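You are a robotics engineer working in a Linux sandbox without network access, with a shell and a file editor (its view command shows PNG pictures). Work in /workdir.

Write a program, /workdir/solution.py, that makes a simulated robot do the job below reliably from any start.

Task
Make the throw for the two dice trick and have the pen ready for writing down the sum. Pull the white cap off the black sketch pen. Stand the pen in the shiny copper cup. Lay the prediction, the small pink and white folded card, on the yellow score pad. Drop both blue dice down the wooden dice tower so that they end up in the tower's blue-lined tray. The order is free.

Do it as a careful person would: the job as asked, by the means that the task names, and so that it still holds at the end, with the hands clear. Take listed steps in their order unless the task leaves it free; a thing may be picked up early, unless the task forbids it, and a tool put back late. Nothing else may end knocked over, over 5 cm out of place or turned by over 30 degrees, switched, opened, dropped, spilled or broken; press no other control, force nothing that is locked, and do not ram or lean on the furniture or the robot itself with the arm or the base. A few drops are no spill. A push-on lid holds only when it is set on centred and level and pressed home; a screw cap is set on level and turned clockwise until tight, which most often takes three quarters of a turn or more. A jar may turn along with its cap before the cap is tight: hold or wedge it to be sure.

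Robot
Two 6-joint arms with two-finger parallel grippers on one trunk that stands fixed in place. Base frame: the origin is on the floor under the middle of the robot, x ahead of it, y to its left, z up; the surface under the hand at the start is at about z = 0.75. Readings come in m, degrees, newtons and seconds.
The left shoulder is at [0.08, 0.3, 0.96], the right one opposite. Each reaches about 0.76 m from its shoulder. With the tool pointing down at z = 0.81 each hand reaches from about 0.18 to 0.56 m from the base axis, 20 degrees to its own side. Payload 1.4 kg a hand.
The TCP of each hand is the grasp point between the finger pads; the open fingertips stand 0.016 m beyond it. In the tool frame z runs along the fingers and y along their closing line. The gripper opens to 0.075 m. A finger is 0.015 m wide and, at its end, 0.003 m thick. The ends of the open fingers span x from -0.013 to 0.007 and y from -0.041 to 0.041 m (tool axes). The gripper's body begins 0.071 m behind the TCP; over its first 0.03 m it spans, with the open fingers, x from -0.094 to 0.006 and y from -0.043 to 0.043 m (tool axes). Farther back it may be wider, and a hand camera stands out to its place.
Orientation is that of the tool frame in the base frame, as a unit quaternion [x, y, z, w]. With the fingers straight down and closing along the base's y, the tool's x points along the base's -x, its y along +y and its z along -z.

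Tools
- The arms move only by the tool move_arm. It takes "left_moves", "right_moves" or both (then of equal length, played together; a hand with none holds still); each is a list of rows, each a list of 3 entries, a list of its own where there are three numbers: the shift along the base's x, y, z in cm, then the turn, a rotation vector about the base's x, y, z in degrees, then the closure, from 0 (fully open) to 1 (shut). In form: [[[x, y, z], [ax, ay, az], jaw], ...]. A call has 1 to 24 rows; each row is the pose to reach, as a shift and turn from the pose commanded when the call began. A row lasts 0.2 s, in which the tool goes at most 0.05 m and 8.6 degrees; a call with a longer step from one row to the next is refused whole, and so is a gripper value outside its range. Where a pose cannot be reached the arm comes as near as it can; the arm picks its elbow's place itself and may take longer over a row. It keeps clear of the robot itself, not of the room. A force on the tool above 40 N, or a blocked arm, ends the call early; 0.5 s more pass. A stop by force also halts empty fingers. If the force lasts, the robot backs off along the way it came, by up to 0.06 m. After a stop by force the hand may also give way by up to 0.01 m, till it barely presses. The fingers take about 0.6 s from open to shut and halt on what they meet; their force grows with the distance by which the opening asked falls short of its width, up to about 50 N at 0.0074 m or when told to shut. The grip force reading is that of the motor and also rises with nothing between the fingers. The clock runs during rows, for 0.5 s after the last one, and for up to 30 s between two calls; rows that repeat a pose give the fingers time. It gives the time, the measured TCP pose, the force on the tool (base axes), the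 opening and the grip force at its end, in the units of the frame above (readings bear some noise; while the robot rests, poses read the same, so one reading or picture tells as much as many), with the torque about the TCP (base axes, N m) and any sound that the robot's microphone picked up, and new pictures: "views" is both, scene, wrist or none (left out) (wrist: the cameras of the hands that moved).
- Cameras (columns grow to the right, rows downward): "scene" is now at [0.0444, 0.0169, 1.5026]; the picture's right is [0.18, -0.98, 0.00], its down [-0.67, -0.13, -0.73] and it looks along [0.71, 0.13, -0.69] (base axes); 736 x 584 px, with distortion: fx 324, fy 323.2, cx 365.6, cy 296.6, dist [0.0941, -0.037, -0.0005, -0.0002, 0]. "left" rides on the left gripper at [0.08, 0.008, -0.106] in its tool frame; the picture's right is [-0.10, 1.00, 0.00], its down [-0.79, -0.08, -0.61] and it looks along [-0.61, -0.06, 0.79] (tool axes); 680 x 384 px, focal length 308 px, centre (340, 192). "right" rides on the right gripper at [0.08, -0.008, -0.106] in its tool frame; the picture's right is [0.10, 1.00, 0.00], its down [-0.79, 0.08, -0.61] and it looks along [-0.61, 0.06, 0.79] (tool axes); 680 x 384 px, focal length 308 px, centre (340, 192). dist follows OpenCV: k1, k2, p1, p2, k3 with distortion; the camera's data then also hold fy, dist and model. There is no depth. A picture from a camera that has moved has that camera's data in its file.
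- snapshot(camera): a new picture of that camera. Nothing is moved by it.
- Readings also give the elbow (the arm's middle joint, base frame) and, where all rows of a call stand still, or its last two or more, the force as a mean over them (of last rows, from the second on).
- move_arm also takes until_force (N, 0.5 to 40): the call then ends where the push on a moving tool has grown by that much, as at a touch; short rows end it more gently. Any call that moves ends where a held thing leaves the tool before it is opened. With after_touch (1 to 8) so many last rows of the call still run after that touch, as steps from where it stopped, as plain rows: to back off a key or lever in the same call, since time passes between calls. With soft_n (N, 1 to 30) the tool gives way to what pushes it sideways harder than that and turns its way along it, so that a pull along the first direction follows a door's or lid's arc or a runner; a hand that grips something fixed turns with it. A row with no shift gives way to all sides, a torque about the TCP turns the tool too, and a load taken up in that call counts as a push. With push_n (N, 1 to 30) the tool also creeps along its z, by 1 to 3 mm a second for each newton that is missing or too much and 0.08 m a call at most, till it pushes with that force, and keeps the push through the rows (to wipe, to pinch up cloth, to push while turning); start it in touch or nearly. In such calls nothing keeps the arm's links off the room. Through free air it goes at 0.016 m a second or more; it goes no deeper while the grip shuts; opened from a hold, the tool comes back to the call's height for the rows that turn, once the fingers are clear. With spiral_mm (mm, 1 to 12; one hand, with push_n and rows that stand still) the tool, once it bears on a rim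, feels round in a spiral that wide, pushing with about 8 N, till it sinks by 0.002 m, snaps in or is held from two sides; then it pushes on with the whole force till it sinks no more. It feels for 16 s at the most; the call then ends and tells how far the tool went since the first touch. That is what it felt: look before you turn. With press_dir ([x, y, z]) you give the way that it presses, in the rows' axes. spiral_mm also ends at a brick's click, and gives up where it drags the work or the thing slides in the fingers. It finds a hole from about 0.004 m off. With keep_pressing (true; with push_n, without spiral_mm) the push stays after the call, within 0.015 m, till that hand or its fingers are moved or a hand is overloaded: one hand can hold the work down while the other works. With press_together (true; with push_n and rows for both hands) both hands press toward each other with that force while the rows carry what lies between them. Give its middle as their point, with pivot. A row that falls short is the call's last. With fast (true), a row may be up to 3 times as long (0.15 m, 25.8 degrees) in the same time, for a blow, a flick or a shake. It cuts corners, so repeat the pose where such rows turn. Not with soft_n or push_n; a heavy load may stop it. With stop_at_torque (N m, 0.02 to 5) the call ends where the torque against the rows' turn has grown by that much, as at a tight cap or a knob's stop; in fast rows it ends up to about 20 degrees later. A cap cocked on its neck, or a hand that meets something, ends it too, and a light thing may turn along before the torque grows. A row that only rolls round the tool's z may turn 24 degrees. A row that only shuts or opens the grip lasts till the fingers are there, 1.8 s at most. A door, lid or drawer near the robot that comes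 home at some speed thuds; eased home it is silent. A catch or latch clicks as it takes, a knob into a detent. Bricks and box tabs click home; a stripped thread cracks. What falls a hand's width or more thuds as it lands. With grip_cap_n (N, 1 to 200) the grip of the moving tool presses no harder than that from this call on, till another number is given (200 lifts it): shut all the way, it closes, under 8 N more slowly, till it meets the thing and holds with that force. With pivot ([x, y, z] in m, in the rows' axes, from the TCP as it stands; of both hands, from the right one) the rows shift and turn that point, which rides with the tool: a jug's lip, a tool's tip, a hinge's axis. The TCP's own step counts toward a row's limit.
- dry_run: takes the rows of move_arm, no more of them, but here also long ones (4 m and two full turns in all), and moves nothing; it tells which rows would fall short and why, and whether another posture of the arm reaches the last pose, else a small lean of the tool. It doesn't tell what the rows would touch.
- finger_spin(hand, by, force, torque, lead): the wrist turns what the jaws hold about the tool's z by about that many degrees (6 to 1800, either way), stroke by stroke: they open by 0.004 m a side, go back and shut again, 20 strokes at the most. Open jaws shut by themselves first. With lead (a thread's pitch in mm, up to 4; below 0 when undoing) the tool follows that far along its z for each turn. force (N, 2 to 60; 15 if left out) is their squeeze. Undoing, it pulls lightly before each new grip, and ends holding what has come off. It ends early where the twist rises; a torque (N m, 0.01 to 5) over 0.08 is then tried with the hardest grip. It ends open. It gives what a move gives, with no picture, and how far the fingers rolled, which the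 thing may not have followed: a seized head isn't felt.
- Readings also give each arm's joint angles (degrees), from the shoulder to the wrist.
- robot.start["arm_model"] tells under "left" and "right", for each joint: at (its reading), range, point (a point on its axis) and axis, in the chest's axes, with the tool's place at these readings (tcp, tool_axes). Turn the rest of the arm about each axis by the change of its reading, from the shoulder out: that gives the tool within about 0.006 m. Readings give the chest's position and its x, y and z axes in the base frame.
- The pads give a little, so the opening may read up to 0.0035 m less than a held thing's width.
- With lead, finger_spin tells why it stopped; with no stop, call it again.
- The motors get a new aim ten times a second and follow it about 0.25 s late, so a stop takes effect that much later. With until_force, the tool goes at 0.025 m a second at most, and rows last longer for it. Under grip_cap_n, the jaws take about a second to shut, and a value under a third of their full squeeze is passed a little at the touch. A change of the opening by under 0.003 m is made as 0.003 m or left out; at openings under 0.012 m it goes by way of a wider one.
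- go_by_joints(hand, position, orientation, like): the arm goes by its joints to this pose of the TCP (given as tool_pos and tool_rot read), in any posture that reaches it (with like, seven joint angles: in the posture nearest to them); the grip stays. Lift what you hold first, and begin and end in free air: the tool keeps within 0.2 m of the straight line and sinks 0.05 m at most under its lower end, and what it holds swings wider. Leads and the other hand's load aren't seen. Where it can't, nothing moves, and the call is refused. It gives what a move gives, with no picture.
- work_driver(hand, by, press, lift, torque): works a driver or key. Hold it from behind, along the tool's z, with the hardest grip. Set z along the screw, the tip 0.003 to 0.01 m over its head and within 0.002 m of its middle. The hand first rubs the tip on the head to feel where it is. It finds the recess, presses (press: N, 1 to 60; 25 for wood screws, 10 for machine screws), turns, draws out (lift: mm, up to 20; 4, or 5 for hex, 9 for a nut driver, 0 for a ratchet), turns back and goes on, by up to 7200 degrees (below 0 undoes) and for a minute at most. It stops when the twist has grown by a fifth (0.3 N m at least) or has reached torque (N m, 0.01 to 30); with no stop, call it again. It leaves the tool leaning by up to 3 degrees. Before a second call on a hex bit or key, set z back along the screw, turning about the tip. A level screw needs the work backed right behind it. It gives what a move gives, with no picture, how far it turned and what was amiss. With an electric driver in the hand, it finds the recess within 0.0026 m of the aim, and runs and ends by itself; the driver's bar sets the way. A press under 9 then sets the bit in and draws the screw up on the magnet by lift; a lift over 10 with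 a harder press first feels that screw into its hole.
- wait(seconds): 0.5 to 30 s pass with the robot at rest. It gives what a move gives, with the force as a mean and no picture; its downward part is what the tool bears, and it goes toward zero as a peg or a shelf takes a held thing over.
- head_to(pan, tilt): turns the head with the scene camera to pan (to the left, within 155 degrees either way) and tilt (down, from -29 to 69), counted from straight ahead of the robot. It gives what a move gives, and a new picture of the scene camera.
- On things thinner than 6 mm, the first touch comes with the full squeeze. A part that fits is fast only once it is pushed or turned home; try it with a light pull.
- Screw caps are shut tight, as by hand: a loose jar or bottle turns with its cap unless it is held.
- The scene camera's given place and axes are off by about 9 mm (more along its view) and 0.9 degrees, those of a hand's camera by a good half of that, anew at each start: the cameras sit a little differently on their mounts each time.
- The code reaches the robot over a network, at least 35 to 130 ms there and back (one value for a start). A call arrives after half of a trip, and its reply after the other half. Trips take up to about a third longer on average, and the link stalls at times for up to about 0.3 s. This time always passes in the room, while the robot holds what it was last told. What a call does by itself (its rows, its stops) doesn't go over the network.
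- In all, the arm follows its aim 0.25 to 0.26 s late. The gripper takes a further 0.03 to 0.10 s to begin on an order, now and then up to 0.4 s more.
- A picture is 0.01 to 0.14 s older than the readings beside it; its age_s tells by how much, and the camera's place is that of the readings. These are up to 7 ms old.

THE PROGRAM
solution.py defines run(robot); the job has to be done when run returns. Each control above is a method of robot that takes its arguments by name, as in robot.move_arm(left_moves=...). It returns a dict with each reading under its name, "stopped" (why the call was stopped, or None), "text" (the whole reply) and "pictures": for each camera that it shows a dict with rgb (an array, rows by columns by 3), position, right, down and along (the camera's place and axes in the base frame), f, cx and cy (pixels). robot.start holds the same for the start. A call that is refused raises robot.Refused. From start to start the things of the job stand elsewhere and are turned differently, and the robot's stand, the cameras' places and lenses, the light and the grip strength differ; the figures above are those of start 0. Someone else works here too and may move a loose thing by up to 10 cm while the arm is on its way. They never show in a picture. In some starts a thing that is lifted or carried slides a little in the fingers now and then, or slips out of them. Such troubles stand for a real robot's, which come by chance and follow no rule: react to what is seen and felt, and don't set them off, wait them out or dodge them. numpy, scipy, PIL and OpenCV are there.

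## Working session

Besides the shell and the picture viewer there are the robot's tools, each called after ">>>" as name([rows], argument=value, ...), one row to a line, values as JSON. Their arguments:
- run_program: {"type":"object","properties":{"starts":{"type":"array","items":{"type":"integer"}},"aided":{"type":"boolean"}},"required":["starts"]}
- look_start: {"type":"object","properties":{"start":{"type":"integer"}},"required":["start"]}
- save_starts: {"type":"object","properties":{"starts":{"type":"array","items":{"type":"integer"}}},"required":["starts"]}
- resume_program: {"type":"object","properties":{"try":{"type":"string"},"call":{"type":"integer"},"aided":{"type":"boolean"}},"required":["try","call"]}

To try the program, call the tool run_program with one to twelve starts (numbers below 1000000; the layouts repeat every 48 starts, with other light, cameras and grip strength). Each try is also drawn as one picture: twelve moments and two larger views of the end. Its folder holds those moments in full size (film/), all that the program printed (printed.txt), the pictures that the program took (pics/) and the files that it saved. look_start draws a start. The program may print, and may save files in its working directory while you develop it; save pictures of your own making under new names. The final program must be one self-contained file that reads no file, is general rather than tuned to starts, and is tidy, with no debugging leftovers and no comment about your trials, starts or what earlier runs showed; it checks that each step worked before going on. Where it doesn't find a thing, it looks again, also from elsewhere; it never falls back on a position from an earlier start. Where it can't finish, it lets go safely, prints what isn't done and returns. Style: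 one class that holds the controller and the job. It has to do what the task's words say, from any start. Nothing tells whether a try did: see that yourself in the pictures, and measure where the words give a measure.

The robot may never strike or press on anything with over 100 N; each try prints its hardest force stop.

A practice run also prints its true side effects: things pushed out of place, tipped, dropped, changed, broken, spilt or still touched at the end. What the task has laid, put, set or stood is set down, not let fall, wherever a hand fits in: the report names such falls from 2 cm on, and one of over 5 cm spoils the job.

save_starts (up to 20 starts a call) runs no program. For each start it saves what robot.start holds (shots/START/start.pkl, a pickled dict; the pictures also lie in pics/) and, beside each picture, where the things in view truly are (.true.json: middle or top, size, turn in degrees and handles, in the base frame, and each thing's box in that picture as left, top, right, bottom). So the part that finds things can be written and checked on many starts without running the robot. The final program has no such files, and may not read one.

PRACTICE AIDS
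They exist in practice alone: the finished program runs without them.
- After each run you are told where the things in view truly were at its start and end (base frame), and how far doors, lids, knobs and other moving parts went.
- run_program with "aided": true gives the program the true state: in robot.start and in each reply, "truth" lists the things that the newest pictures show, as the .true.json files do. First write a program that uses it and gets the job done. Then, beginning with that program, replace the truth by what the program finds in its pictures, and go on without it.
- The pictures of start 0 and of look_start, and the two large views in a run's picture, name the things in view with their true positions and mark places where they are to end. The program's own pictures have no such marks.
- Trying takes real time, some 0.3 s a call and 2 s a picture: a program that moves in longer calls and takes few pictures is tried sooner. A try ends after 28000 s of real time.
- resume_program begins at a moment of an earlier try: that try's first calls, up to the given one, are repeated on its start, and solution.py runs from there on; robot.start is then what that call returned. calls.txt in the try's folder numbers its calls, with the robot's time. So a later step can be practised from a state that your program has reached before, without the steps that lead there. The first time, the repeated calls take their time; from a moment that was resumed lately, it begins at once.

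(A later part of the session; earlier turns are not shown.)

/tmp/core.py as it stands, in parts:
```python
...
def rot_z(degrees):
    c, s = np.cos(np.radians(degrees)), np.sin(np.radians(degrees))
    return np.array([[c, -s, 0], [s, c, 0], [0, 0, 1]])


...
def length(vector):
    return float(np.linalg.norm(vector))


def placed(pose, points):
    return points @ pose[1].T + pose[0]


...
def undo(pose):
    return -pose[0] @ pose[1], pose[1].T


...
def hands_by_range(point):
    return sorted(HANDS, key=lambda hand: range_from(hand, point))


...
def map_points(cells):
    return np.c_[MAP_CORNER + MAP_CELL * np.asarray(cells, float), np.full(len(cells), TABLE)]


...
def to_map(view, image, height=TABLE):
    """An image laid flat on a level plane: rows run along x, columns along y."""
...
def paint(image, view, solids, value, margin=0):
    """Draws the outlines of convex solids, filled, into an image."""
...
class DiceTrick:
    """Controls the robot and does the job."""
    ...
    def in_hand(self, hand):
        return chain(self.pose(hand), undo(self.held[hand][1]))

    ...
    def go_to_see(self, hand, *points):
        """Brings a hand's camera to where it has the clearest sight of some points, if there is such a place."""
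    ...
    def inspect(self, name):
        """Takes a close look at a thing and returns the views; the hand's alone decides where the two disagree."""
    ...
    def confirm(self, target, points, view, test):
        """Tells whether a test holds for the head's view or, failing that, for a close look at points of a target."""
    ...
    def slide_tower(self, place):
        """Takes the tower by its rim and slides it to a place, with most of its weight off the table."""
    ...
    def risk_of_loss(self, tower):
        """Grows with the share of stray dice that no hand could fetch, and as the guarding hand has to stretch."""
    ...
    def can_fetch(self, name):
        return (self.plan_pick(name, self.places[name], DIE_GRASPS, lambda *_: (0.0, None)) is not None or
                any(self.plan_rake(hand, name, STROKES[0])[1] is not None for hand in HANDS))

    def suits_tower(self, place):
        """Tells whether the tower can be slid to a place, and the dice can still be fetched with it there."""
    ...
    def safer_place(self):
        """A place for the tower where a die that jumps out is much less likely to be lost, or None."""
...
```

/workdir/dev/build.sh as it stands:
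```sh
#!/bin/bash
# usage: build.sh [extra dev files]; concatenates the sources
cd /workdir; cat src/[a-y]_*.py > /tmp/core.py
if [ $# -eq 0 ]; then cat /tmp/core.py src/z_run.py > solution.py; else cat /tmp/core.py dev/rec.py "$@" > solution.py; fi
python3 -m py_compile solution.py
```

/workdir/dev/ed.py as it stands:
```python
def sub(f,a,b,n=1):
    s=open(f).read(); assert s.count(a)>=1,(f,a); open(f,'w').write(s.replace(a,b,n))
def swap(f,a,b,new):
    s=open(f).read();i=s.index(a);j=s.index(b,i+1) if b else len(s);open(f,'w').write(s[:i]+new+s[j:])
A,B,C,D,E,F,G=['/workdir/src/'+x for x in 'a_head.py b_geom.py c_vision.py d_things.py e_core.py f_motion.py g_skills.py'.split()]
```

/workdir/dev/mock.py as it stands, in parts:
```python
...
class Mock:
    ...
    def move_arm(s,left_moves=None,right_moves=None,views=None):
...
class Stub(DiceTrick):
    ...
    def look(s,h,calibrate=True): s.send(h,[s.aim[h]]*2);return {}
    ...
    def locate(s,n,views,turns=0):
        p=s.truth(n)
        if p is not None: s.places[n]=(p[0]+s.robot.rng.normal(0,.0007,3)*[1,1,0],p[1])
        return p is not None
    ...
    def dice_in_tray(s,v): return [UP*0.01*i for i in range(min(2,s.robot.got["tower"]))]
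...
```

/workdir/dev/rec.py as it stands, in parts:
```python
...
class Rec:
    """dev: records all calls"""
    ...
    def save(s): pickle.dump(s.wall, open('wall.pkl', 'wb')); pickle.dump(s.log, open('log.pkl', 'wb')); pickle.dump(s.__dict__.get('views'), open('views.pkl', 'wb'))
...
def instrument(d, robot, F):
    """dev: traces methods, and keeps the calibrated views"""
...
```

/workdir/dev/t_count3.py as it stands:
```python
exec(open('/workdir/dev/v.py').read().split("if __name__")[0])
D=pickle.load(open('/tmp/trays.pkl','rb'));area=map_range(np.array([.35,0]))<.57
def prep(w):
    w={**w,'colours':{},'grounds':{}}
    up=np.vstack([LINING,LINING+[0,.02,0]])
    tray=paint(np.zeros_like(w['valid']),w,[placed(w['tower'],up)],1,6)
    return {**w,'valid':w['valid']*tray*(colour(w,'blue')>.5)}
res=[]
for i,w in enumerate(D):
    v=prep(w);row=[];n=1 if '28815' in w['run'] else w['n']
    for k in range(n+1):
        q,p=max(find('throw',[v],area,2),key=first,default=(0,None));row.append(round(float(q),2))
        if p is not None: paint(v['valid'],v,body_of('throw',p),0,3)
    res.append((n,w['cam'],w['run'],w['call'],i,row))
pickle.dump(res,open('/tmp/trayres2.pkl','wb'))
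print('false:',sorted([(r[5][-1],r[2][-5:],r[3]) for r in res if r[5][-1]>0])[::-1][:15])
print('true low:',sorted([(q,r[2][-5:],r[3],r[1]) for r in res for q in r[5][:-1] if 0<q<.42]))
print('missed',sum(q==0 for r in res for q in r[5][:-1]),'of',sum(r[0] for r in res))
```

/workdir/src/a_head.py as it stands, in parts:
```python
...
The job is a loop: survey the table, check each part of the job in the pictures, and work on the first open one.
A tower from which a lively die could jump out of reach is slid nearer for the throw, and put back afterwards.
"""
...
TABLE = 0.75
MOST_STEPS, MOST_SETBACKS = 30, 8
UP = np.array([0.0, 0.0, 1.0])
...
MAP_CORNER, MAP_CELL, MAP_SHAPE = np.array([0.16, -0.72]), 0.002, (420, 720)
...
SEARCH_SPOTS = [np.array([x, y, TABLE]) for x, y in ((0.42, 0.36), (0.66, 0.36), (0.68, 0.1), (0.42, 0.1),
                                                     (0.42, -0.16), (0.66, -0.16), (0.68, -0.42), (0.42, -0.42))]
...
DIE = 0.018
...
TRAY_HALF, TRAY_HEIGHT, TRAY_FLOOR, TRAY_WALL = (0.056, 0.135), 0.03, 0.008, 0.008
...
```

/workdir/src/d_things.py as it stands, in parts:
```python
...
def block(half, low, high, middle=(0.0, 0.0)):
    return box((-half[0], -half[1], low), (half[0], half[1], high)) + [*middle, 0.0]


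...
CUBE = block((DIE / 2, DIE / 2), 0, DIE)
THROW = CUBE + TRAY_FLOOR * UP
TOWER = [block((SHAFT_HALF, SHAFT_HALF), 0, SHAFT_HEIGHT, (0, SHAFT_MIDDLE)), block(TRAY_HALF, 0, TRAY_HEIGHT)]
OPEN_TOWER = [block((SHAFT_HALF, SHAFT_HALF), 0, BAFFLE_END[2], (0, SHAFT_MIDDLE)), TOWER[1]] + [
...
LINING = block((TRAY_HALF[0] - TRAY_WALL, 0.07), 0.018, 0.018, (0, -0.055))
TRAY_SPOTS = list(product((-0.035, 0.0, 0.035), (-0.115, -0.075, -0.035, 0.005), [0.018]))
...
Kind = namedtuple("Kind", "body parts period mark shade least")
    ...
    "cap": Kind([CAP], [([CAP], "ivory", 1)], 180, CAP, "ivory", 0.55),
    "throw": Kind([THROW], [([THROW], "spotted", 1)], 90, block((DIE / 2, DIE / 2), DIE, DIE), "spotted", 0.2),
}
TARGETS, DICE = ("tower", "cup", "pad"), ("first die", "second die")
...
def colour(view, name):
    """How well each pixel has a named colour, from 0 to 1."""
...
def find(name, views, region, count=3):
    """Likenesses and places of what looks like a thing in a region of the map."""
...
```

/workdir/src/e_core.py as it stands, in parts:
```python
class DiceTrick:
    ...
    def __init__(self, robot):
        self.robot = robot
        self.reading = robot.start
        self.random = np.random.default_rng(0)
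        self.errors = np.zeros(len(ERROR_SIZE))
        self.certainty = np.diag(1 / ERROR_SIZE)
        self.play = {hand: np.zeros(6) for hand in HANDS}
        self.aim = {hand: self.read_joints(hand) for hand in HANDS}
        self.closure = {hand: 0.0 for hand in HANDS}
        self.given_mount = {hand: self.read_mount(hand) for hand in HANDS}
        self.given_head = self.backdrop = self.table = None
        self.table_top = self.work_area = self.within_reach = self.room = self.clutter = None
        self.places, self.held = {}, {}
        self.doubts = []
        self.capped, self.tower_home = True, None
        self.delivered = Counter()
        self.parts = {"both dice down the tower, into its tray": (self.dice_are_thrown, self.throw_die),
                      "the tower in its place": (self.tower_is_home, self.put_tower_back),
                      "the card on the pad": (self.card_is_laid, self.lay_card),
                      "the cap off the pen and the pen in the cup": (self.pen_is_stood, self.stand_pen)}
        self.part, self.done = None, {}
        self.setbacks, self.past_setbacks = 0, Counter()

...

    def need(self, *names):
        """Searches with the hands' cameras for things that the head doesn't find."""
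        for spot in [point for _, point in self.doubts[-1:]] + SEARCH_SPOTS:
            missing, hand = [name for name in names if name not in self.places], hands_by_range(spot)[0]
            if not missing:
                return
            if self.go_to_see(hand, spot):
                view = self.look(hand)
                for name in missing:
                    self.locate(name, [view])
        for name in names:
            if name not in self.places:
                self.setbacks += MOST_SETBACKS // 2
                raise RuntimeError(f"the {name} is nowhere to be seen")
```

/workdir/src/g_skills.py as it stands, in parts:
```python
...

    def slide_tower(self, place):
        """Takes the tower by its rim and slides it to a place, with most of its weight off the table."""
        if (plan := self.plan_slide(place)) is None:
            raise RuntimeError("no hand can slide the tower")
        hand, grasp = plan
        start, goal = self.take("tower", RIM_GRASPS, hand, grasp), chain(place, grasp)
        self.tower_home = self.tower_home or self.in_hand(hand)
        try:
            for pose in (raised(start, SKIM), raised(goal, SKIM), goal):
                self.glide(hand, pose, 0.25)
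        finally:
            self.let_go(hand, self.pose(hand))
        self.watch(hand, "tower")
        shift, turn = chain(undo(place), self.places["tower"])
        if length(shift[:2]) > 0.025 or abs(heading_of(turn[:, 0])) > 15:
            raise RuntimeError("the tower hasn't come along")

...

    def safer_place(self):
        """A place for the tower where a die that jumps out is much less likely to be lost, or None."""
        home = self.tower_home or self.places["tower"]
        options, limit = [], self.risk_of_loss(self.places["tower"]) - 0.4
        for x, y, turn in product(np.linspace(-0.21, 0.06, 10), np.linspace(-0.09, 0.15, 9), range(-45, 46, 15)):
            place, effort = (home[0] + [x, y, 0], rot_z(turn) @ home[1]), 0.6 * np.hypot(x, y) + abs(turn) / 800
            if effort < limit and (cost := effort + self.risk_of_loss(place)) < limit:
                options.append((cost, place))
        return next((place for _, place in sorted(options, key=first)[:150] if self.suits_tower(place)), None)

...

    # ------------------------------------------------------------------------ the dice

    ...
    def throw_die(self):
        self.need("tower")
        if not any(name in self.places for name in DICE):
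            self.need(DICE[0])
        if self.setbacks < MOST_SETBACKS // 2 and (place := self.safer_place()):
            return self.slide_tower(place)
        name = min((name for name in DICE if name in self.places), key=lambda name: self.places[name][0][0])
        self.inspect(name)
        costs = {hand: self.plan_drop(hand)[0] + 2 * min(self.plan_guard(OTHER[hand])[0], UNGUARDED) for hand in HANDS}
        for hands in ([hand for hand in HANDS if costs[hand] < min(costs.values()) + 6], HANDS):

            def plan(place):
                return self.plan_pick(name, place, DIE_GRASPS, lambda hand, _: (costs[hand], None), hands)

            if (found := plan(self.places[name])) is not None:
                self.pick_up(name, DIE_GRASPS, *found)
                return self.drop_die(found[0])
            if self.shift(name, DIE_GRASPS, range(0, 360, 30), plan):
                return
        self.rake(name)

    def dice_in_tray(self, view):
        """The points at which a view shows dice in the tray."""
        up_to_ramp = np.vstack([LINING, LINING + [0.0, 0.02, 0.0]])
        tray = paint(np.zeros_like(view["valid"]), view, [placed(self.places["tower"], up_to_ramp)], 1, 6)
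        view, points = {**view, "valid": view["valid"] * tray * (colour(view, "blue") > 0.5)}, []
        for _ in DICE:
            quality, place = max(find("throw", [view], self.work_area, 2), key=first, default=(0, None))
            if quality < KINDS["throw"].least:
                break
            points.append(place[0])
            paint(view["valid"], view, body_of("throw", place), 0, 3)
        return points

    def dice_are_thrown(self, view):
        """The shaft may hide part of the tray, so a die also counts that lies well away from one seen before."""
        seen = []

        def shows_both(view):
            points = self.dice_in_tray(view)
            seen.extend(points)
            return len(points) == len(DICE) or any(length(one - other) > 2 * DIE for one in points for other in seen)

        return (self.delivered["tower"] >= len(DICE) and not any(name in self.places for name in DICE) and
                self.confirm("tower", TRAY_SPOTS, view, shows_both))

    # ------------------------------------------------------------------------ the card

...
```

View /workdir/view/a.png

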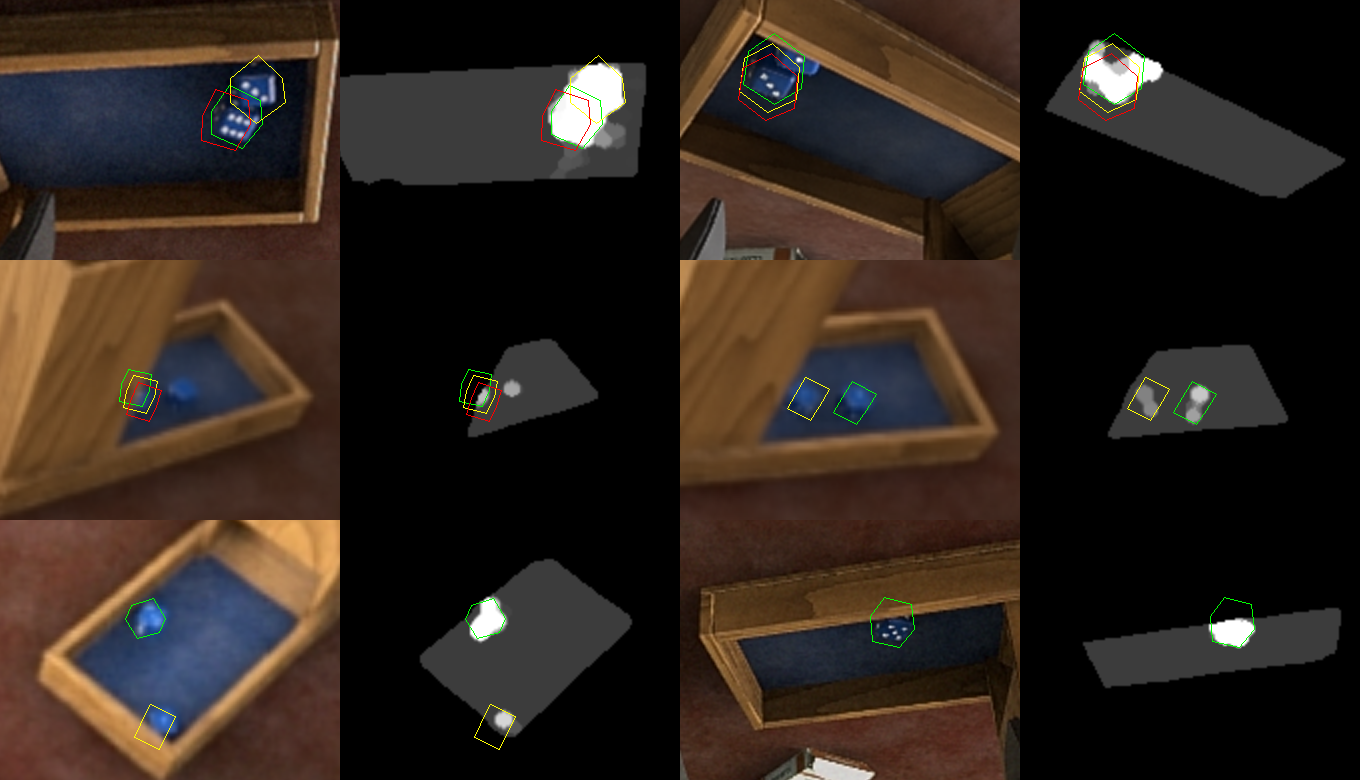

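```bash
cd /workdir; cat > dev/t_count6.py <<'E'
exec(open('/workdir/dev/t_count3.py').read().split("res=[]")[0])
def blobs(w,level=0.5):
    v=prep(w);h=TABLE+TRAY_FLOOR+DIE/2
    flat=to_map(v,colour(v,'spotted')*v['valid'],h)>level
    _,_,stats,cells=cv2.connectedComponentsWithStats(np.uint8(flat))
    out=[]
    for area,p in zip(stats[1:,4],map_points(cells[1:,::-1])):
        line=v['at']-p
        out.append((round(area*MAP_CELL**2*line[2]/length(line)/DIE**2,2),p))
    return sorted(out,key=first)[::-1]
for level in (.5,.35):
  R=[(1 if '28815' in w['run'] else w['n'],w['cam'],w['run'][-5:],w['call'],[float(a) for a,_ in blobs(w,level)]) for w in D]
  print('level',level)
  print(' n=1 largest',sorted([(r[4][0],r[1],r[2],r[3]) for r in R if r[0]==1 and r[4]])[::-1][:10])
  print(' n=1 smallest',sorted([(r[4][0],r[1],r[2],r[3]) for r in R if r[0]==1 and r[4]])[:6],'none',sum(r[0]==1 and not r[4] for r in R))
  print(' n=1 extra',sorted([(r[4][1:],r[1],r[2],r[3]) for r in R if r[0]==1 and len(r[4])>1])[::-1])
  print(' n=2 single',sorted([(r[4][0],r[1][0],r[2],r[3]) for r in R if r[0]==2 and len(r[4])==1])[::-1])
  print(' n=2 second',sorted([(r[4][1:],r[1][0],r[2],r[3]) for r in R if r[0]==2 and len(r[4])>1])[:14], sum(r[0]==2 and len(r[4])>1 for r in R))
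E
python3 dev/t_count6.py
```

```text
level 0.5
 n=1 largest [(1.9, 'scene', '19207', 56), (1.9, 'scene', '19205', 65), (1.87, 'scene', '28806', 55), (1.87, 'scene', '19205', 52), (1.86, 'scene', '19207', 53), (1.84, 'scene', '28806', 52), (1.83, 'scene', '19224', 54), (1.78, 'scene', '28802', 89), (1.78, 'scene', '19222', 55), (1.75, 'scene', '19222', 58)]
 n=1 smallest [(0.14, 'right', '19230', 56), (0.19, 'left', '19228', 57), (0.2, 'right', '19220', 79), (0.31, 'left', '19218', 75), (0.33, 'scene', '19220', 56), (0.34, 'scene', '19220', 53)] none 18
 n=1 extra []
 n=2 single [(4.34, 'r', '28806', 176), (3.79, 's', '19205', 104), (3.75, 's', '19205', 133), (3.65, 'r', '24071', 233), (3.52, 's', '24071', 117), (3.47, 'r', '28825', 256), (3.47, 'r', '19205', 204), (3.44, 's', '28802', 140), (3.33, 'r', '28802', 232), (3.23, 'r', '28808', 229), (3.23, 'r', '19227', 194), (3.18, 's', '28808', 135), (3.02, 'r', '19228', 215), (2.95, 's', '28825', 162), (2.74, 's', '28825', 143), (2.74, 's', '28806', 115), (2.73, 's', '19227', 104), (2.72, 's', '19228', 95), (2.71, 's', '28838', 134), (2.71, 's', '28802', 121), (2.7, 's', '28806', 87), (2.69, 's', '28841', 117), (2.6, 's', '19228', 125), (2.59, 's', '19227', 132), (2.48, 'r', '28841', 313), (2.47, 'r', '28841', 170), (2.46, 'r', '28841', 195), (2.44, 'r', '28841', 276), (2.44, 'r', '28841', 244), (2.43, 'r', '28841', 140), (2.41, 'r', '19229', 175), (2.38, 's', '19229', 79), (2.24, 's', '19229', 112), (2.19, 'r', '28838', 230), (2.1, 'l', '24032', 205), (2.07, 'r', '28841', 394), (2.07, 'r', '28841', 384), (2.0, 's', '19226', 94), (1.99, 'r', '24032', 170), (1.96, 's', '19226', 123), (1.94, 'l', '24032', 145), (1.9, 'l', '24032', 175), (1.81, 's', '24071', 138), (1.74, 'r', '24032', 284), (1.61, 'r', '24032', 351), (1.61,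 'r', '24032', 250), (1.45, 'l', '28841', 389), (1.4, 'l', '28841', 145), (1.36, 'l', '28841', 281), (1.31, 'r', '24032', 355), (1.28, 'r', '24032', 230), (1.23, 'r', '24032', 200), (1.21, 'r', '19226', 187), (1.18, 'r', '24032', 140), (1.17, 'l', '24032', 235), (1.14, 'l', '24032', 289), (1.13, 's', '24079', 119), (1.13, 's', '24032', 167), (1.11, 's', '24032', 137), (1.1, 'l', '28841', 200), (1.09, 'l', '28841', 249), (1.09, 'l', '28841', 175), (1.05, 'l', '28841', 318), (0.74, 's', '28841', 137)]
 n=2 second [([0.13], 's', '24049', 145), ([0.17], 's', '24049', 168), ([0.26], 'r', '24021', 228), ([0.28], 's', '19220', 116), ([0.29], 's', '19220', 133), ([0.38, 0.11], 's', '19218', 142), ([0.42], 's', '19218', 113), ([0.43], 'r', '24029', 280), ([0.46], 's', '24021', 137), ([0.56], 's', '24029', 178), ([0.57], 's', '19224', 123), ([0.58], 's', '19215', 121), ([0.58], 's', '19224', 93), ([0.63], 's', '19215', 92)] 53
level 0.35
 n=1 largest [(2.02, 'scene', '19207', 56), (2.01, 'scene', '19205', 65), (1.99, 'scene', '19224', 54), (1.98, 'scene', '19207', 53), (1.97, 'scene', '28806', 55), (1.96, 'scene', '28806', 52), (1.94, 'scene', '28802', 89), (1.94, 'scene', '19205', 52), (1.91, 'scene', '28802', 78), (1.87, 'scene', '19224', 64)]
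 n=1 smallest [(0.14, 'right', '19230', 56), (0.2, 'left', '19228', 57), (0.22, 'right', '19220', 79), (0.33, 'left', '19218', 75), (0.4, 'scene', '19220', 53), (0.43, 'scene', '19220', 56)] none 18
 n=1 extra [([0.06], 'left', '28815', 203)]
 n=2 single [(4.46, 'r', '28806', 176), (4.36, 's', '19205', 133), (4.12, 's', '19205', 104), (3.77, 'r', '24071', 233), (3.74, 's', '24071', 117), (3.62, 's', '28802', 140), (3.61, 'r', '28825', 256), (3.54, 'r', '19205', 204), (3.52, 'r', '19227', 194), (3.5, 'r', '28808', 229), (3.46, 's', '28808', 135), (3.41, 'r', '28802', 232), (3.34, 's', '28802', 121), (3.25, 'r', '19228', 215), (3.17, 's', '19227', 104), (3.13, 's', '19228', 95), (3.12, 's', '28825', 162), (3.1, 's', '19227', 132), (2.94, 's', '28841', 117), (2.94, 's', '19228', 125), (2.9, 's', '28806', 115), (2.88, 's', '28838', 134), (2.86, 's', '19204', 120), (2.85, 's', '28808', 116), (2.85, 's', '28806', 87), (2.82, 's', '19204', 94), (2.8, 's', '28825', 143), (2.63, 's', '19229', 79), (2.61, 'r', '28841', 313), (2.59, 's', '19229', 112), (2.57, 'r', '28841', 195), (2.56, 'r', '28841', 244), (2.55, 'r', '28841', 140), (2.52, 'r', '28841', 276), (2.51, 'r', '28841', 170), (2.45, 'r', '19229', 175), (2.25, 'r', '28838', 230), (2.18, 'l', '24032', 205), (2.16, 'r', '28841', 384), (2.15, 's', '24071', 138), (2.13, 's', '19226', 94), (2.11, 's', '19226', 123), (2.11, 'r', '28841', 394), (2.05, 'r', '24032', 170), (2.01, 'l', '24032', 145), (2.0, 'l', '24032', 175), (1.79, 'r', '24032', 284), (1.76, 'r', '24032', 351), (1.74, 'r', '24032', 250), (1.51, 'l', '28841', 389), (1.48, 'l', '28841', 145), (1.43, 'l', '28841', 281), (1.38, 's', '24032', 167), (1.35, 'r', '24032', 230), (1.34, 's', '24032', 137), (1.34, 'r', '24032', 355), (1.32, 'r', '24032', 200), (1.32, 'r', '24032',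 140), (1.26, 'r', '19226', 187), (1.23, 'l', '24032', 235), (1.22, 's', '24079', 119), (1.19, 'l', '24032', 289), (1.17, 'l', '28841', 200), (1.16, 'l', '28841', 249), (1.14, 'l', '28841', 175), (1.13, 'l', '28841', 318), (0.81, 's', '28841', 137)]
 n=2 second [([0.23], 's', '24049', 168), ([0.31], 'r', '24021', 228), ([0.35], 's', '19220', 116), ([0.36], 's', '19220', 133), ([0.42], 's', '24049', 145), ([0.42, 0.16], 's', '19218', 142), ([0.46], 'r', '24029', 280), ([0.58], 's', '19224', 93), ([0.58], 's', '24021', 137), ([0.6], 's', '19224', 123), ([0.62], 's', '19215', 121), ([0.63], 's', '24029', 178), ([0.69], 's', '19218', 113), ([0.7], 's', '19215', 92)] 50
```

```bash
cd /workdir; cat > dev/t_count7.py <<'E'
exec(open('/workdir/dev/t_count6.py').read().split("for level in")[0])
R=[(1 if '28815' in w['run'] else w['n'],w['cam'][0],w['run'][-5:],w['call'],blobs(w)) for w in D]
print('single blobs',sorted([(float(r[4][0][0]),*r[1:4]) for r in R if len(r[4])==2])[::-1][:10])
print('pairs',sorted([(round(1000*length(r[4][0][1]-r[4][1][1])),round(float(r[4][0][0]+r[4][1][0]),2),*r[1:4]) for r in R if len(r[4])>=2])[:22])
print('triples',[(r[1:4],[(float(a),(1000*p[:2]).round().tolist()) for a,p in r[4]]) for r in R if len(r[4])>2])
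# spread of one die across views
runs={}
for r,w in zip(R,D):
    if r[0]==1 and r[4]: runs.setdefault(r[2],[]).append(placed(undo(w['tower']),r[4][0][1]))
print('spread',sorted([(round(1000*cdist(p,p).max()),k,len(p)) for k,p in runs.items()])[::-1][:8])
E
python3 dev/t_count7.py
```

```text
single blobs [(2.13, 's', '19207', 121), (2.13, 's', '19207', 93), (2.11, 'r', '24079', 122), (2.08, 'r', '24079', 251), (2.05, 'r', '24079', 181), (1.98, 'r', '24079', 246), (1.97, 'r', '19222', 199), (1.94, 'r', '24079', 145), (1.89, 'r', '24044', 245), (1.88, 's', '24021', 116)]
pairs [(21, 0.44, 's', '24049', 145), (26, 0.39, 's', '24049', 168), (33, 2.55, 'r', '19215', 186), (34, 2.26, 's', '19224', 123), (34, 2.3, 's', '19224', 93), (35, 2.16, 's', '19215', 121), (35, 2.23, 's', '19215', 92), (36, 2.99, 'r', '24049', 148), (36, 3.13, 'r', '24049', 260), (37, 2.61, 's', '19204', 94), (37, 2.63, 's', '19204', 120), (38, 2.1, 's', '28808', 116), (38, 2.52, 's', '28838', 114), (39, 2.5, 'r', '19224', 183), (39, 3.17, 'r', '19204', 180), (40, 2.29, 'r', '19218', 200), (43, 1.28, 's', '19218', 142), (43, 1.3, 's', '19218', 113), (43, 2.08, 's', '19230', 96), (43, 2.11, 's', '19230', 124), (44, 1.97, 'r', '24029', 280), (44, 2.16, 's', '24029', 178)]
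triples [(('s', '19218', 142), [(0.9, [513.0, -171.0]), (0.38, [555.0, -161.0]), (0.11, [537.0, -158.0])]), (('r', '19218', 200), [(1.61, [547.0, -158.0]), (0.68, [507.0, -165.0]), (0.1, [520.0, -163.0])]), (('r', '19224', 183), [(1.42, [499.0, -371.0]), (1.08, [490.0, -334.0]), (0.09, [608.0, -301.0])])]
spread [(29, '19228', 3), (16, '19218', 3), (13, '19230', 3), (11, '28815', 11), (10, '19221', 3), (10, '19207', 3), (10, '19205', 2), (8, '28839', 3)]
```

```bash
cd /workdir; cat > /tmp/e2.py <<'E'
exec(open('/workdir/dev/ed.py').read())
sub(D,'THROW = CUBE + TRAY_FLOOR * UP\n','')
sub(D,'''    "throw": Kind([THROW], [([THROW], "spotted", 1)], 90, block((DIE / 2, DIE / 2), DIE, DIE), "spotted", 0.2),\n''','')
sub(A,'MOST_STEPS, MOST_SETBACKS = 30, 8','MOST_STEPS, MOST_SETBACKS, MOST_SLIDES = 40, 8, 3')
sub(A,'A tower from which a lively die could jump out of reach is slid nearer for the throw, and put back afterwards.',
 'The tower is slid aside where a lively die could jump out of reach, or has got behind it, and put back afterwards.')
sub(E,'self.capped, self.tower_home = True, None','self.capped, self.tower_trail = True, []')
swap(E,'    def need(self, *names):',None,'''    def search(self, *names):
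        """Looks with the hands' cameras for things that the head doesn't find."""
        for spot in [point for _, point in self.doubts[-1:]] + SEARCH_SPOTS:
            missing, hand = [name for name in names if name not in self.places], hands_by_range(spot)[0]
            if missing and self.go_to_see(hand, spot):
                view = self.look(hand)
                for name in missing:
                    self.locate(name, [view])

    def need(self, *names):
        self.search(*names)
        for name in names:
            if name not in self.places:
                self.setbacks += MOST_SETBACKS // 2
                raise RuntimeError(f"the {name} is nowhere to be seen")
''')
sub(G,'def slide_tower(self, place):','def slide_tower(self, place, is_way_back=False):')
sub(G,'''        self.tower_home = self.tower_home or self.in_hand(hand)
''','''        if not is_way_back:
            self.tower_trail.append(self.in_hand(hand))
''')
swap(G,'    def safer_place(self):','    # ------------------------------------------------------------------------ the dice','''    def place_for_tower(self, limit, least_way=0.0, farthest=np.inf):
        """The place for the tower with the least risk and effort, if that is under a limit; else None."""
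        now, options = self.places["tower"], []
        for x, y, turn in product(np.linspace(-0.21, 0.06, 10), np.linspace(-0.15, 0.15, 11), range(-45, 46, 15)):
            place, effort = (now[0] + [x, y, 0], rot_z(turn) @ now[1]), 0.6 * np.hypot(x, y) + abs(turn) / 800
            if effort < limit and np.hypot(x, y) >= least_way and place[0][0] < farthest:
                options.append((effort + self.risk_of_loss(place), place))
        return next((place for cost, place in sorted(options, key=first)[:150]
                     if cost < limit and self.suits_tower(place)), None)

    def better_place(self, name):
        """Where to slide the tower if it may hide or bar a die, or to make the throw much safer; else None."""
        now = self.places["tower"]
        if self.setbacks >= MOST_SETBACKS // 2 or len(self.tower_trail) >= MOST_SLIDES:
            return None
        if name not in self.places:
            return self.place_for_tower(np.inf, farthest=now[0][0] - 0.07)
        if not self.can_fetch(name):
            return self.place_for_tower(np.inf, least_way=0.07)
        return self.place_for_tower(self.risk_of_loss(now) - 0.4)

    def put_tower_back(self):
        """Takes back the tower's last slide."""
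        self.need("tower")
        self.slide_tower(self.tower_trail[-1], is_way_back=True)
        self.tower_trail.pop()

    def tower_is_home(self, _):
        return not self.tower_trail

''')
swap(G,'''        if not any(name in self.places for name in DICE):
            self.need(DICE[0])''','        self.inspect(name)\n        costs','''        name = min(DICE, key=lambda name: self.places[name][0][0] if name in self.places else np.inf)
        self.search(name)
        if place := self.better_place(name):
            return self.slide_tower(place)
        self.need(name)
''')
swap(G,'    def dice_in_tray(self, view):','    # ------------------------------------------------------------------------ the card','''    def dice_in_tray(self, view):
        """The middles of the patches of pips that a view shows in the tray, and their area in faces of a die."""
        up_to_ramp = np.vstack([LINING, LINING + [0.0, 0.02, 0.0]])
        tray = paint(np.zeros_like(view["valid"]), view, [placed(self.places["tower"], up_to_ramp)], 1, 6)
        spotted = colour(view, "spotted") * (colour(view, "blue") > 0.5) * view["valid"] * tray
        patches = np.uint8(to_map(view, spotted, TABLE + TRAY_FLOOR + DIE / 2) > 0.5)
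        _, _, stats, cells = cv2.connectedComponentsWithStats(patches)
        middles = map_points(cells[1:, ::-1])
        steepness = (view["at"][2] - TABLE) / np.linalg.norm(view["at"] - middles, axis=1)
        areas = stats[1:, cv2.CC_STAT_AREA] * (MAP_CELL / DIE) ** 2 * steepness
        return middles[areas > 0.2], areas.sum()

    def dice_are_thrown(self, view):
        """Pips prove two dice where they cover more than one could, or lie well apart, in one view or in several."""
        seen = []

        def shows_both(view):
            points, area = self.dice_in_tray(view)
            seen.extend(points)
            return area > 2.35 or any(length(one - other) > 2 * DIE for one in points for other in seen)

        if self.delivered["tower"] < len(DICE) or any(name in self.places for name in DICE):
            return False
        return self.done.get(self.part) or self.confirm("tower", TRAY_SPOTS, view, shows_both)

''')
E
python3 /tmp/e2.py; awk 'length>120' src/*.py; grep -n "tower_home\|safer_place\|THROW\|\"throw\"" src/*.py dev/exp8.py dev/rec.py dev/mock.py dev/t_move2.py; cat dev/exp8.py dev/rec.py; cat dev/t_move2.py
```

```text
dev/rec.py:62:    for n in BIG + [n for n in 'hand_view look_ahead locate glide travel grip plan_pick safer_place plan_guard plan_drop plan_meeting dice_in_tray refit_held share_covered standing_likeness'.split() if hasattr(d, n)]: wrapm(n)
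dev/t_move2.py:21:    moved=d.safer_place();t1=time.process_time();moved and d.slide_tower(moved);d.survey()
def run(robot):
    robot = Rec(robot); LOGF = open('dev.txt', 'w')
    d = DiceTrick(robot); instrument(d, robot, LOGF)
    try:
        d.run()
        LOGF.write('FINAL LOOKS\n')
        for n, p, t in (('tower', TRAY_SPOTS, d.dice_in_tray), ('pad', [PAD_HEIGHT*UP], d.share_covered), ('cup', [CUP_HEIGHT*UP], d.standing_likeness)):
            d.confirm(n, p, None, lambda v: v is not None and t(v))
        for h in HANDS: d.park(h)
    except Exception:
        LOGF.write(traceback.format_exc()); print(traceback.format_exc()[-300:])
    finally:
        robot.save(); LOGF.close()


import pickle, sys, time, json, traceback
np.set_printoptions(precision=4, suppress=True, linewidth=200)
class Rec:
    """dev: records all calls"""
    def __init__(s, robot):
        s._r = robot; s.wall = []; s.start = robot.start; s.Refused = robot.Refused; s.log = [('start', {}, robot.start)]
    def __getattr__(s, n):
        f = getattr(s._r, n)
        def g(**k):
            t0 = time.time()
            try: r = f(**k)
            except s._r.Refused as e:
                s.log.append((n, k, {'refused': str(e)})); raise
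            s.log.append((n, k, r)); s.wall.append((t0, time.time())); return r
        return g
    def save(s): pickle.dump(s.wall, open('wall.pkl', 'wb')); pickle.dump(s.log, open('log.pkl', 'wb')); pickle.dump(s.__dict__.get('views'), open('views.pkl', 'wb'))
def start_no():
    import os
    return int(os.getcwd().split('start')[-1].split('_')[0])
def instrument(d, robot, F):
    """dev: traces methods, and keeps the calibrated views"""
    import functools
    depth = [0]; robot.views = []
    def short(x):
        if isinstance(x, dict) and 'lens' in x: return f"view{x.get('call')}" + ''
        if isinstance(x, tuple) and len(x) == 2 and isinstance(x[1], np.ndarray) and x[1].shape == (3, 3):
            z = x[1][:, 2]
            return f"{(x[0]*1e3).round().astype(int).tolist()}" + (f"h{heading_of(x[1][:, 0]):.0f}" if z[2] > .99 else f"h{heading_of(x[1][:, 1])-90:.0f}t{np.degrees(np.arccos(np.clip(-z[2], -1, 1))):.0f}")
        if isinstance(x, (list, tuple)): return '[' + ','.join(map(short, x)) + ']' if len(x) < 4 else f'[{len(x)}]'
        if isinstance(x, np.ndarray): return str(x.round(3).tolist())
        if isinstance(x, float): return f'{x:.4g}'
        return '' if callable(x) or isinstance(x, range) else str(x)
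    def wrapm(n):
        f = getattr(d, n)
        @functools.wraps(f)
        def g(*a, **k):
            c0 = len(robot.log); t0 = time.process_time(); depth[0] += 1
            if n in BIG: F.write(' '*depth[0] + f"> {n} {' '.join(map(short, a))} #{c0}\n")
            try: r = f(*a, **k)
            finally: depth[0] -= 1
            ex = ''
            if n in ('hand_view', 'look_ahead') and r:
                r['call'] = len(robot.log)-1 if d.reading is not robot.start else 0
                robot.views.append(dict(call=r['call'], cam=a[0] if a else 'scene', at=r['at'], axes=r['axes'], valid=np.packbits(r['valid'] > 0), places=dict(d.places), held=dict(d.held), poses={h: d.pose(h) for h in HANDS}))
                if n == 'look_ahead': return r
                ex = f"play {d.play[a[0]].round(1).tolist()}"
            if n == 'locate': ex = (short(d.places[a[0]]) if a[0] in d.places else '-') + (f" q={likeness(a[0], d.places[a[0]], d.without_others(a[0], a[1])):.2f}" if a[0] in d.places and a[1] else '')
            if n in ('glide', 'travel'): ex = f"err {((d.pose(a[0])[0]-a[1][0])*1e3).round(1).tolist()} F {d.reading[a[0]+'_force']}"
            if n not in BIG: F.write(' '*depth[0] + f" {n} {' '.join(map(short, a))} -> {short(r) if r is not None else ''} {ex} #{len(robot.log)-1} {time.process_time()-t0:.1f}s\n"); F.flush()
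            return r
        setattr(d, n, g)
    BIG = [n for n in 'survey slide_tower put_tower_back let_go inspect pick_up close_on release set_down shift bring_to rake drop_die throw_die lay_card stand_pen pull_cap hold_out come_over take_from_right clear_up need find_pen'.split() if hasattr(d, n)]
    att = d.attempt
    def attempt(action):
        def g():
            try: action()
            except Exception as e: F.write(f'TROUBLE {e} #{len(robot.log)-1}\n'); raise
        return att(g)
    d.attempt = attempt
    for n in BIG + [n for n in 'hand_view look_ahead locate glide travel grip plan_pick safer_place plan_guard plan_drop plan_meeting dice_in_tray refit_held share_covered standing_likeness'.split() if hasattr(d, n)]: wrapm(n)
    d.parts = {k: tuple(getattr(d, f.__name__) for f in v) for k, v in d.parts.items()}
import sys
A4=sys.argv[1:];sys.argv=['x','[]'];exec(open('/workdir/dev/t_move.py').read().split("if __name__=='__main__':\n  for lay")[0])
ESC=[(-85,-349),(-18,-220),(59,-318),(131,-123),(103,-277),(152,-142),(-151,-208),(27,-255),(-82,-104),(75,-60),(-20,-160),(-110,-180)]
def rate(d,M):
    keep=dict(d.places);T=d.places['tower'];bad=[]
    for n in DICE: d.places.pop(n,None)
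    c={h:(d.plan_drop(h)[0],d.plan_guard(OTHER[h])[0]) for h in HANDS};h=min(c,key=lambda h:c[h][0]+2*min(c[h][1],UNGUARDED))
    for i,e in enumerate(ESC):
      for k in (1,-1):
        p=placed(T,np.array([k*e[0],e[1],0])/1e3);n=DICE[0];d.places[n]=lying(p,37*i+11*k)
        if p[0]<M.x0: bad.append('e');continue
        if any(solid_distance(so,p[None]+.005*UP)[0]<.011 for so in d.obstacles([n])): continue
        if d.plan_pick(n,d.places[n],DIE_GRASPS[::2],lambda *_:(0.,None)): continue
        if any(d.plan_rake(hh,n,st)[1] is not None for hh in hands_by_range(p) if range_from(hh,p)<.76 for st in (.04,)): bad.append('');continue
        bad.append('f' if min(range_from(hh,p) for hh in HANDS)>.735 else 'b')
    d.places=keep;g=np.interp(min(c[h][1],20),[2,10,14],[.4,.65,1]);f=len(''.join(bad))/24
    return f"{h[0]}{c[h][0]:.0f}/{c[h][1]:.0f} {dict(Counter(bad))} fail {2*.22*g*(f+.02):.3f}"
if __name__=='__main__':
  for lay in eval(A4[0]):
    M,d=make(lay);d.prepare();d.survey();T0=M.P['tower'];r0=rate(d,M) if len(A4)>1 else '';t0=time.process_time()
    moved=d.safer_place();t1=time.process_time();moved and d.slide_tower(moved);d.survey()
    print(lay,sh(T0),f"r{d.risk_of_loss(T0):.2f}",r0,*(['->',sh(M.P['tower']),rate(d,M)] if moved else ['stays']),dict(M.hits) or '',f'{t1-t0:.0f}s',flush=True)
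```

```bash
cd /workdir; sed -i 's/safer_place/better_place/; s/clear_up need find_pen/clear_up need search find_pen/' dev/rec.py; sed -i 's/lambda v: v is not None and t(v))/lambda v: v is not None and (t(v) is not None))/' dev/exp8.py
cat > dev/exp19.py <<'E'
def run(robot):
    still = [[[0, 0, 0], [0, 0, 0], 0]] * 4
    first_reading = robot.move_arm(left_moves=still, right_moves=still, views="both")
    robot = Rec(robot); robot.start = first_reading; robot.log = [('start', {}, first_reading)]; LOGF = open('dev.txt', 'w')
    d = DiceTrick(robot); instrument(d, robot, LOGF)
    d.delivered["tower"] = 2
    d.parts = dict(list(d.parts.items())[:2])
    try:
        d.run()
    except Exception:
        LOGF.write(traceback.format_exc()); print(traceback.format_exc()[-300:])
    finally:
        robot.save(); LOGF.close()
E
dev/build.sh dev/exp19.py; sed -n 90,98p runs/055_start28815/calls.txt | cut -c1-150; cat dev/t_move.py | head -70
```

```text
90 259.1 s move_arm
91 262.2 s move_arm
92 265.6 s move_arm
93 268.6 s move_arm
94 268.6 s snapshot
95 285.6 s move_arm
96 290.7 s move_arm
97 291.6 s move_arm
98 298.8 s move_arm
import sys
ARG=sys.argv[1:];sys.argv=['x','0','0']; exec(open('/workdir/dev/mock.py').read().split("if __name__=='__main__':\n  mode")[0])
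WID['tower']=.005
tp0=tplaces
def tplaces(s,k):
    try: r=tp0(s,k)
    except KeyError: r=[]
    if k=='die': r=(r+[lying((.69,-.05),10)])[:2]
    if k=='tower' and not r: x,y,a=pickle.load(open('/tmp/towers.pkl','rb'))[s];r=[lying((x/1e3,y/1e3),a)]
    return r or [lying({'card':(.5,.45),'pad':(.68,.3),'cup':(.4,.42),'pen':(.4,.03)}[k],90)]
class Stub2(Stub):
    def survey(s):
        Stub.survey(s);P=map_points(np.argwhere(np.ones(MAP_SHAPE)));x0=s.robot.x0
        s.table_top=((P[:,0]>x0)&(P[:,0]<x0+.68)).reshape(MAP_SHAPE)
        s.within_reach=s.table_top&(np.minimum(*(map_range(arm_base(h)) for h in HANDS))<.72);return {}
def make(lay,seed=0,mode=''):
    M=Mock(lay,np.random.default_rng(seed),mode);M.x0=middle_of('pen',M.P['pen'])[0]-.11;d=Stub2(M);d.parts={k:v for k,v in d.parts.items() if 'tower' in k};return M,d
def sh(T): return f"({T[0][0]*1e3:.0f},{T[0][1]*1e3:.0f},{heading_of(T[1][:,0]):.0f})"
if __name__=='__main__':
  for lay in eval(ARG[0]):
    M,d=make(lay);T0=M.P['tower'];log=[];dd=d.drop_die;t0=time.process_time()
    def drop(h): log.append(f"{sh(M.P['tower'])} r{d.risk_of_loss(M.P['tower']):.2f} {h[0]}{d.plan_drop(h)[0]:.0f}/{d.plan_guard(OTHER[h])[0]:.0f}");dd(h)
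    d.drop_die=drop;st=d.take
    def take(n,g,h,gr):
        if n=='tower': log.append(f"grasp {h[0]} {(gr[0]*1e3).round()[:2]} t{np.degrees(np.arccos(-gr[1][2,2])):.0f}")
        return st(n,g,h,gr)
    d.take=take;out=io.StringIO()
    with contextlib.redirect_stdout(out): d.run()
    S=Counter(l[9:] for l in out.getvalue().splitlines() if l.startswith('Setb'))
    print(lay,sh(T0),f"r{d.risk_of_loss(T0):.2f}",M.got['tower'],f"off {length(M.P['tower'][0]-T0[0])*1e3:.0f}",'|',' ; '.join(dict.fromkeys(l for l in log))[:150],dict(M.hits) or '',dict(S) or '',f'{time.process_time()-t0:.0f}s',flush=True)
```

>>> resume_program(try="055_start28815", call=94)

```text
start 28815: the program ran to its end; ended at 617 s after 121 calls; force stops 0; side effects: none; picture: runs/056_start28815/film.png
truly, at the start (base frame, m): black sketch pen middle [0.345, 0.144, 0.755], turned -85.0 degrees; folded card middle [0.471, 0.293, 0.75], turned 10.0 degrees; score pad middle [0.56, 0.19, 0.754], turned 168.0 degrees; blue die middle [0.408, 0.068, 0.759], turned 110.0 degrees; dice tower middle [0.629, -0.072, 0.865], turned -9.0 degrees; blue die middle [0.515, 0.074, 0.759], turned -120.0 degrees; conjuring cup middle [0.306, 0.332, 0.79], turned 46.0 degrees; folded card leaf middle [0.472, 0.286, 0.764], turned to 0.3 degrees (shut -50.0, open 120.0); pen cap middle [0.34, 0.201, 0.755], turned -85.0 degrees; paper drawer middle [0.429, -0.5, 0.643], slid to 0.0 (shut 0.0, open 0.3); dice drawer middle [0.429, 0.6, 0.643], slid to 0.0 (shut 0.0, open 0.3); card box right tab middle [0.774, -0.206, 0.76], turned to 80.0 degrees (shut 90.0, open 95.0); card box tongue middle [0.794, -0.186, 0.769], turned to -7.0 degrees (shut 0.0, open 95.0)
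truly, at the end (base frame, m): black sketch pen middle [0.345, 0.144, 0.755], turned -85.0 degrees; folded card middle [0.471, 0.293, 0.75], turned 10.0 degrees; score pad middle [0.56, 0.19, 0.754], turned 168.0 degrees; blue die middle [0.604, -0.094, 0.765], turned 80.0 degrees; dice tower middle [0.629, -0.07, 0.865], turned -9.0 degrees; blue die middle [0.647, -0.145, 0.765], turned 10.0 degrees; conjuring cup middle [0.306, 0.332, 0.79], turned 46.0 degrees; dice tray middle [0.345, 0.785, 0.769], turned -88.0 degrees; coin middle [0.46, -0.75, 0.751], turned -90.0 degrees; dice drawer middle [0.429, 0.6, 0.643], slid to 0.0 (shut 0.0, open 0.3); paper drawer middle [0.429, -0.5, 0.643], slid to 0.0 (shut 0.0, open 0.3); coin middle [0.485, -0.722, 0.751], turned -10.0 degrees; coin middle [0.472, -0.782, 0.751], turned -50.0 degrees; white die middle [0.5, 0.75, 0.758], turned -78.0 degrees; pen cap middle [0.34, 0.201, 0.755], turned -85.0 degrees; white die middle [0.535, 0.695, 0.758], turned -40.0 degrees
truly, parts that move: folded card leaf turns from -50 (shut) to 120 (open) degrees: 0.3 at the start, 0.3 to 0.3 on the way, 0.3 at the end; paper drawer slides from 0 (shut) to 300 (open) mm: 0 at the start, 0 to 0 on the way, 0 at the end; dice drawer slides from 0 (shut) to 300 (open) mm: 0 at the start, 0 to 0 on the way, 0 at the end; card box right tab turns from 90 (shut) to 95 (open) degrees: 80 at the start, 80 to 80 on the way, 80 at the end; card box tongue turns from 0 (shut) to 95 (open) degrees: -7 at the start, -7 to -7 on the way, -7 at the end; dice cage turns from 0 (shut) to 180 (open) degrees: 0 at the start, 0 to 0 on the way, 0 at the end; number nine tile turns from 0 (shut) to 118 (open) degrees: -0 at the start, -0 to -0 on the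 way, -0 at the end; card box flap turns from 0 (shut) to 90 (open) degrees: 37 at the start, 37 to 37 on the way, 37 at the end
Done: both dice down the tower, into its tray
Done: the tower in its place
```

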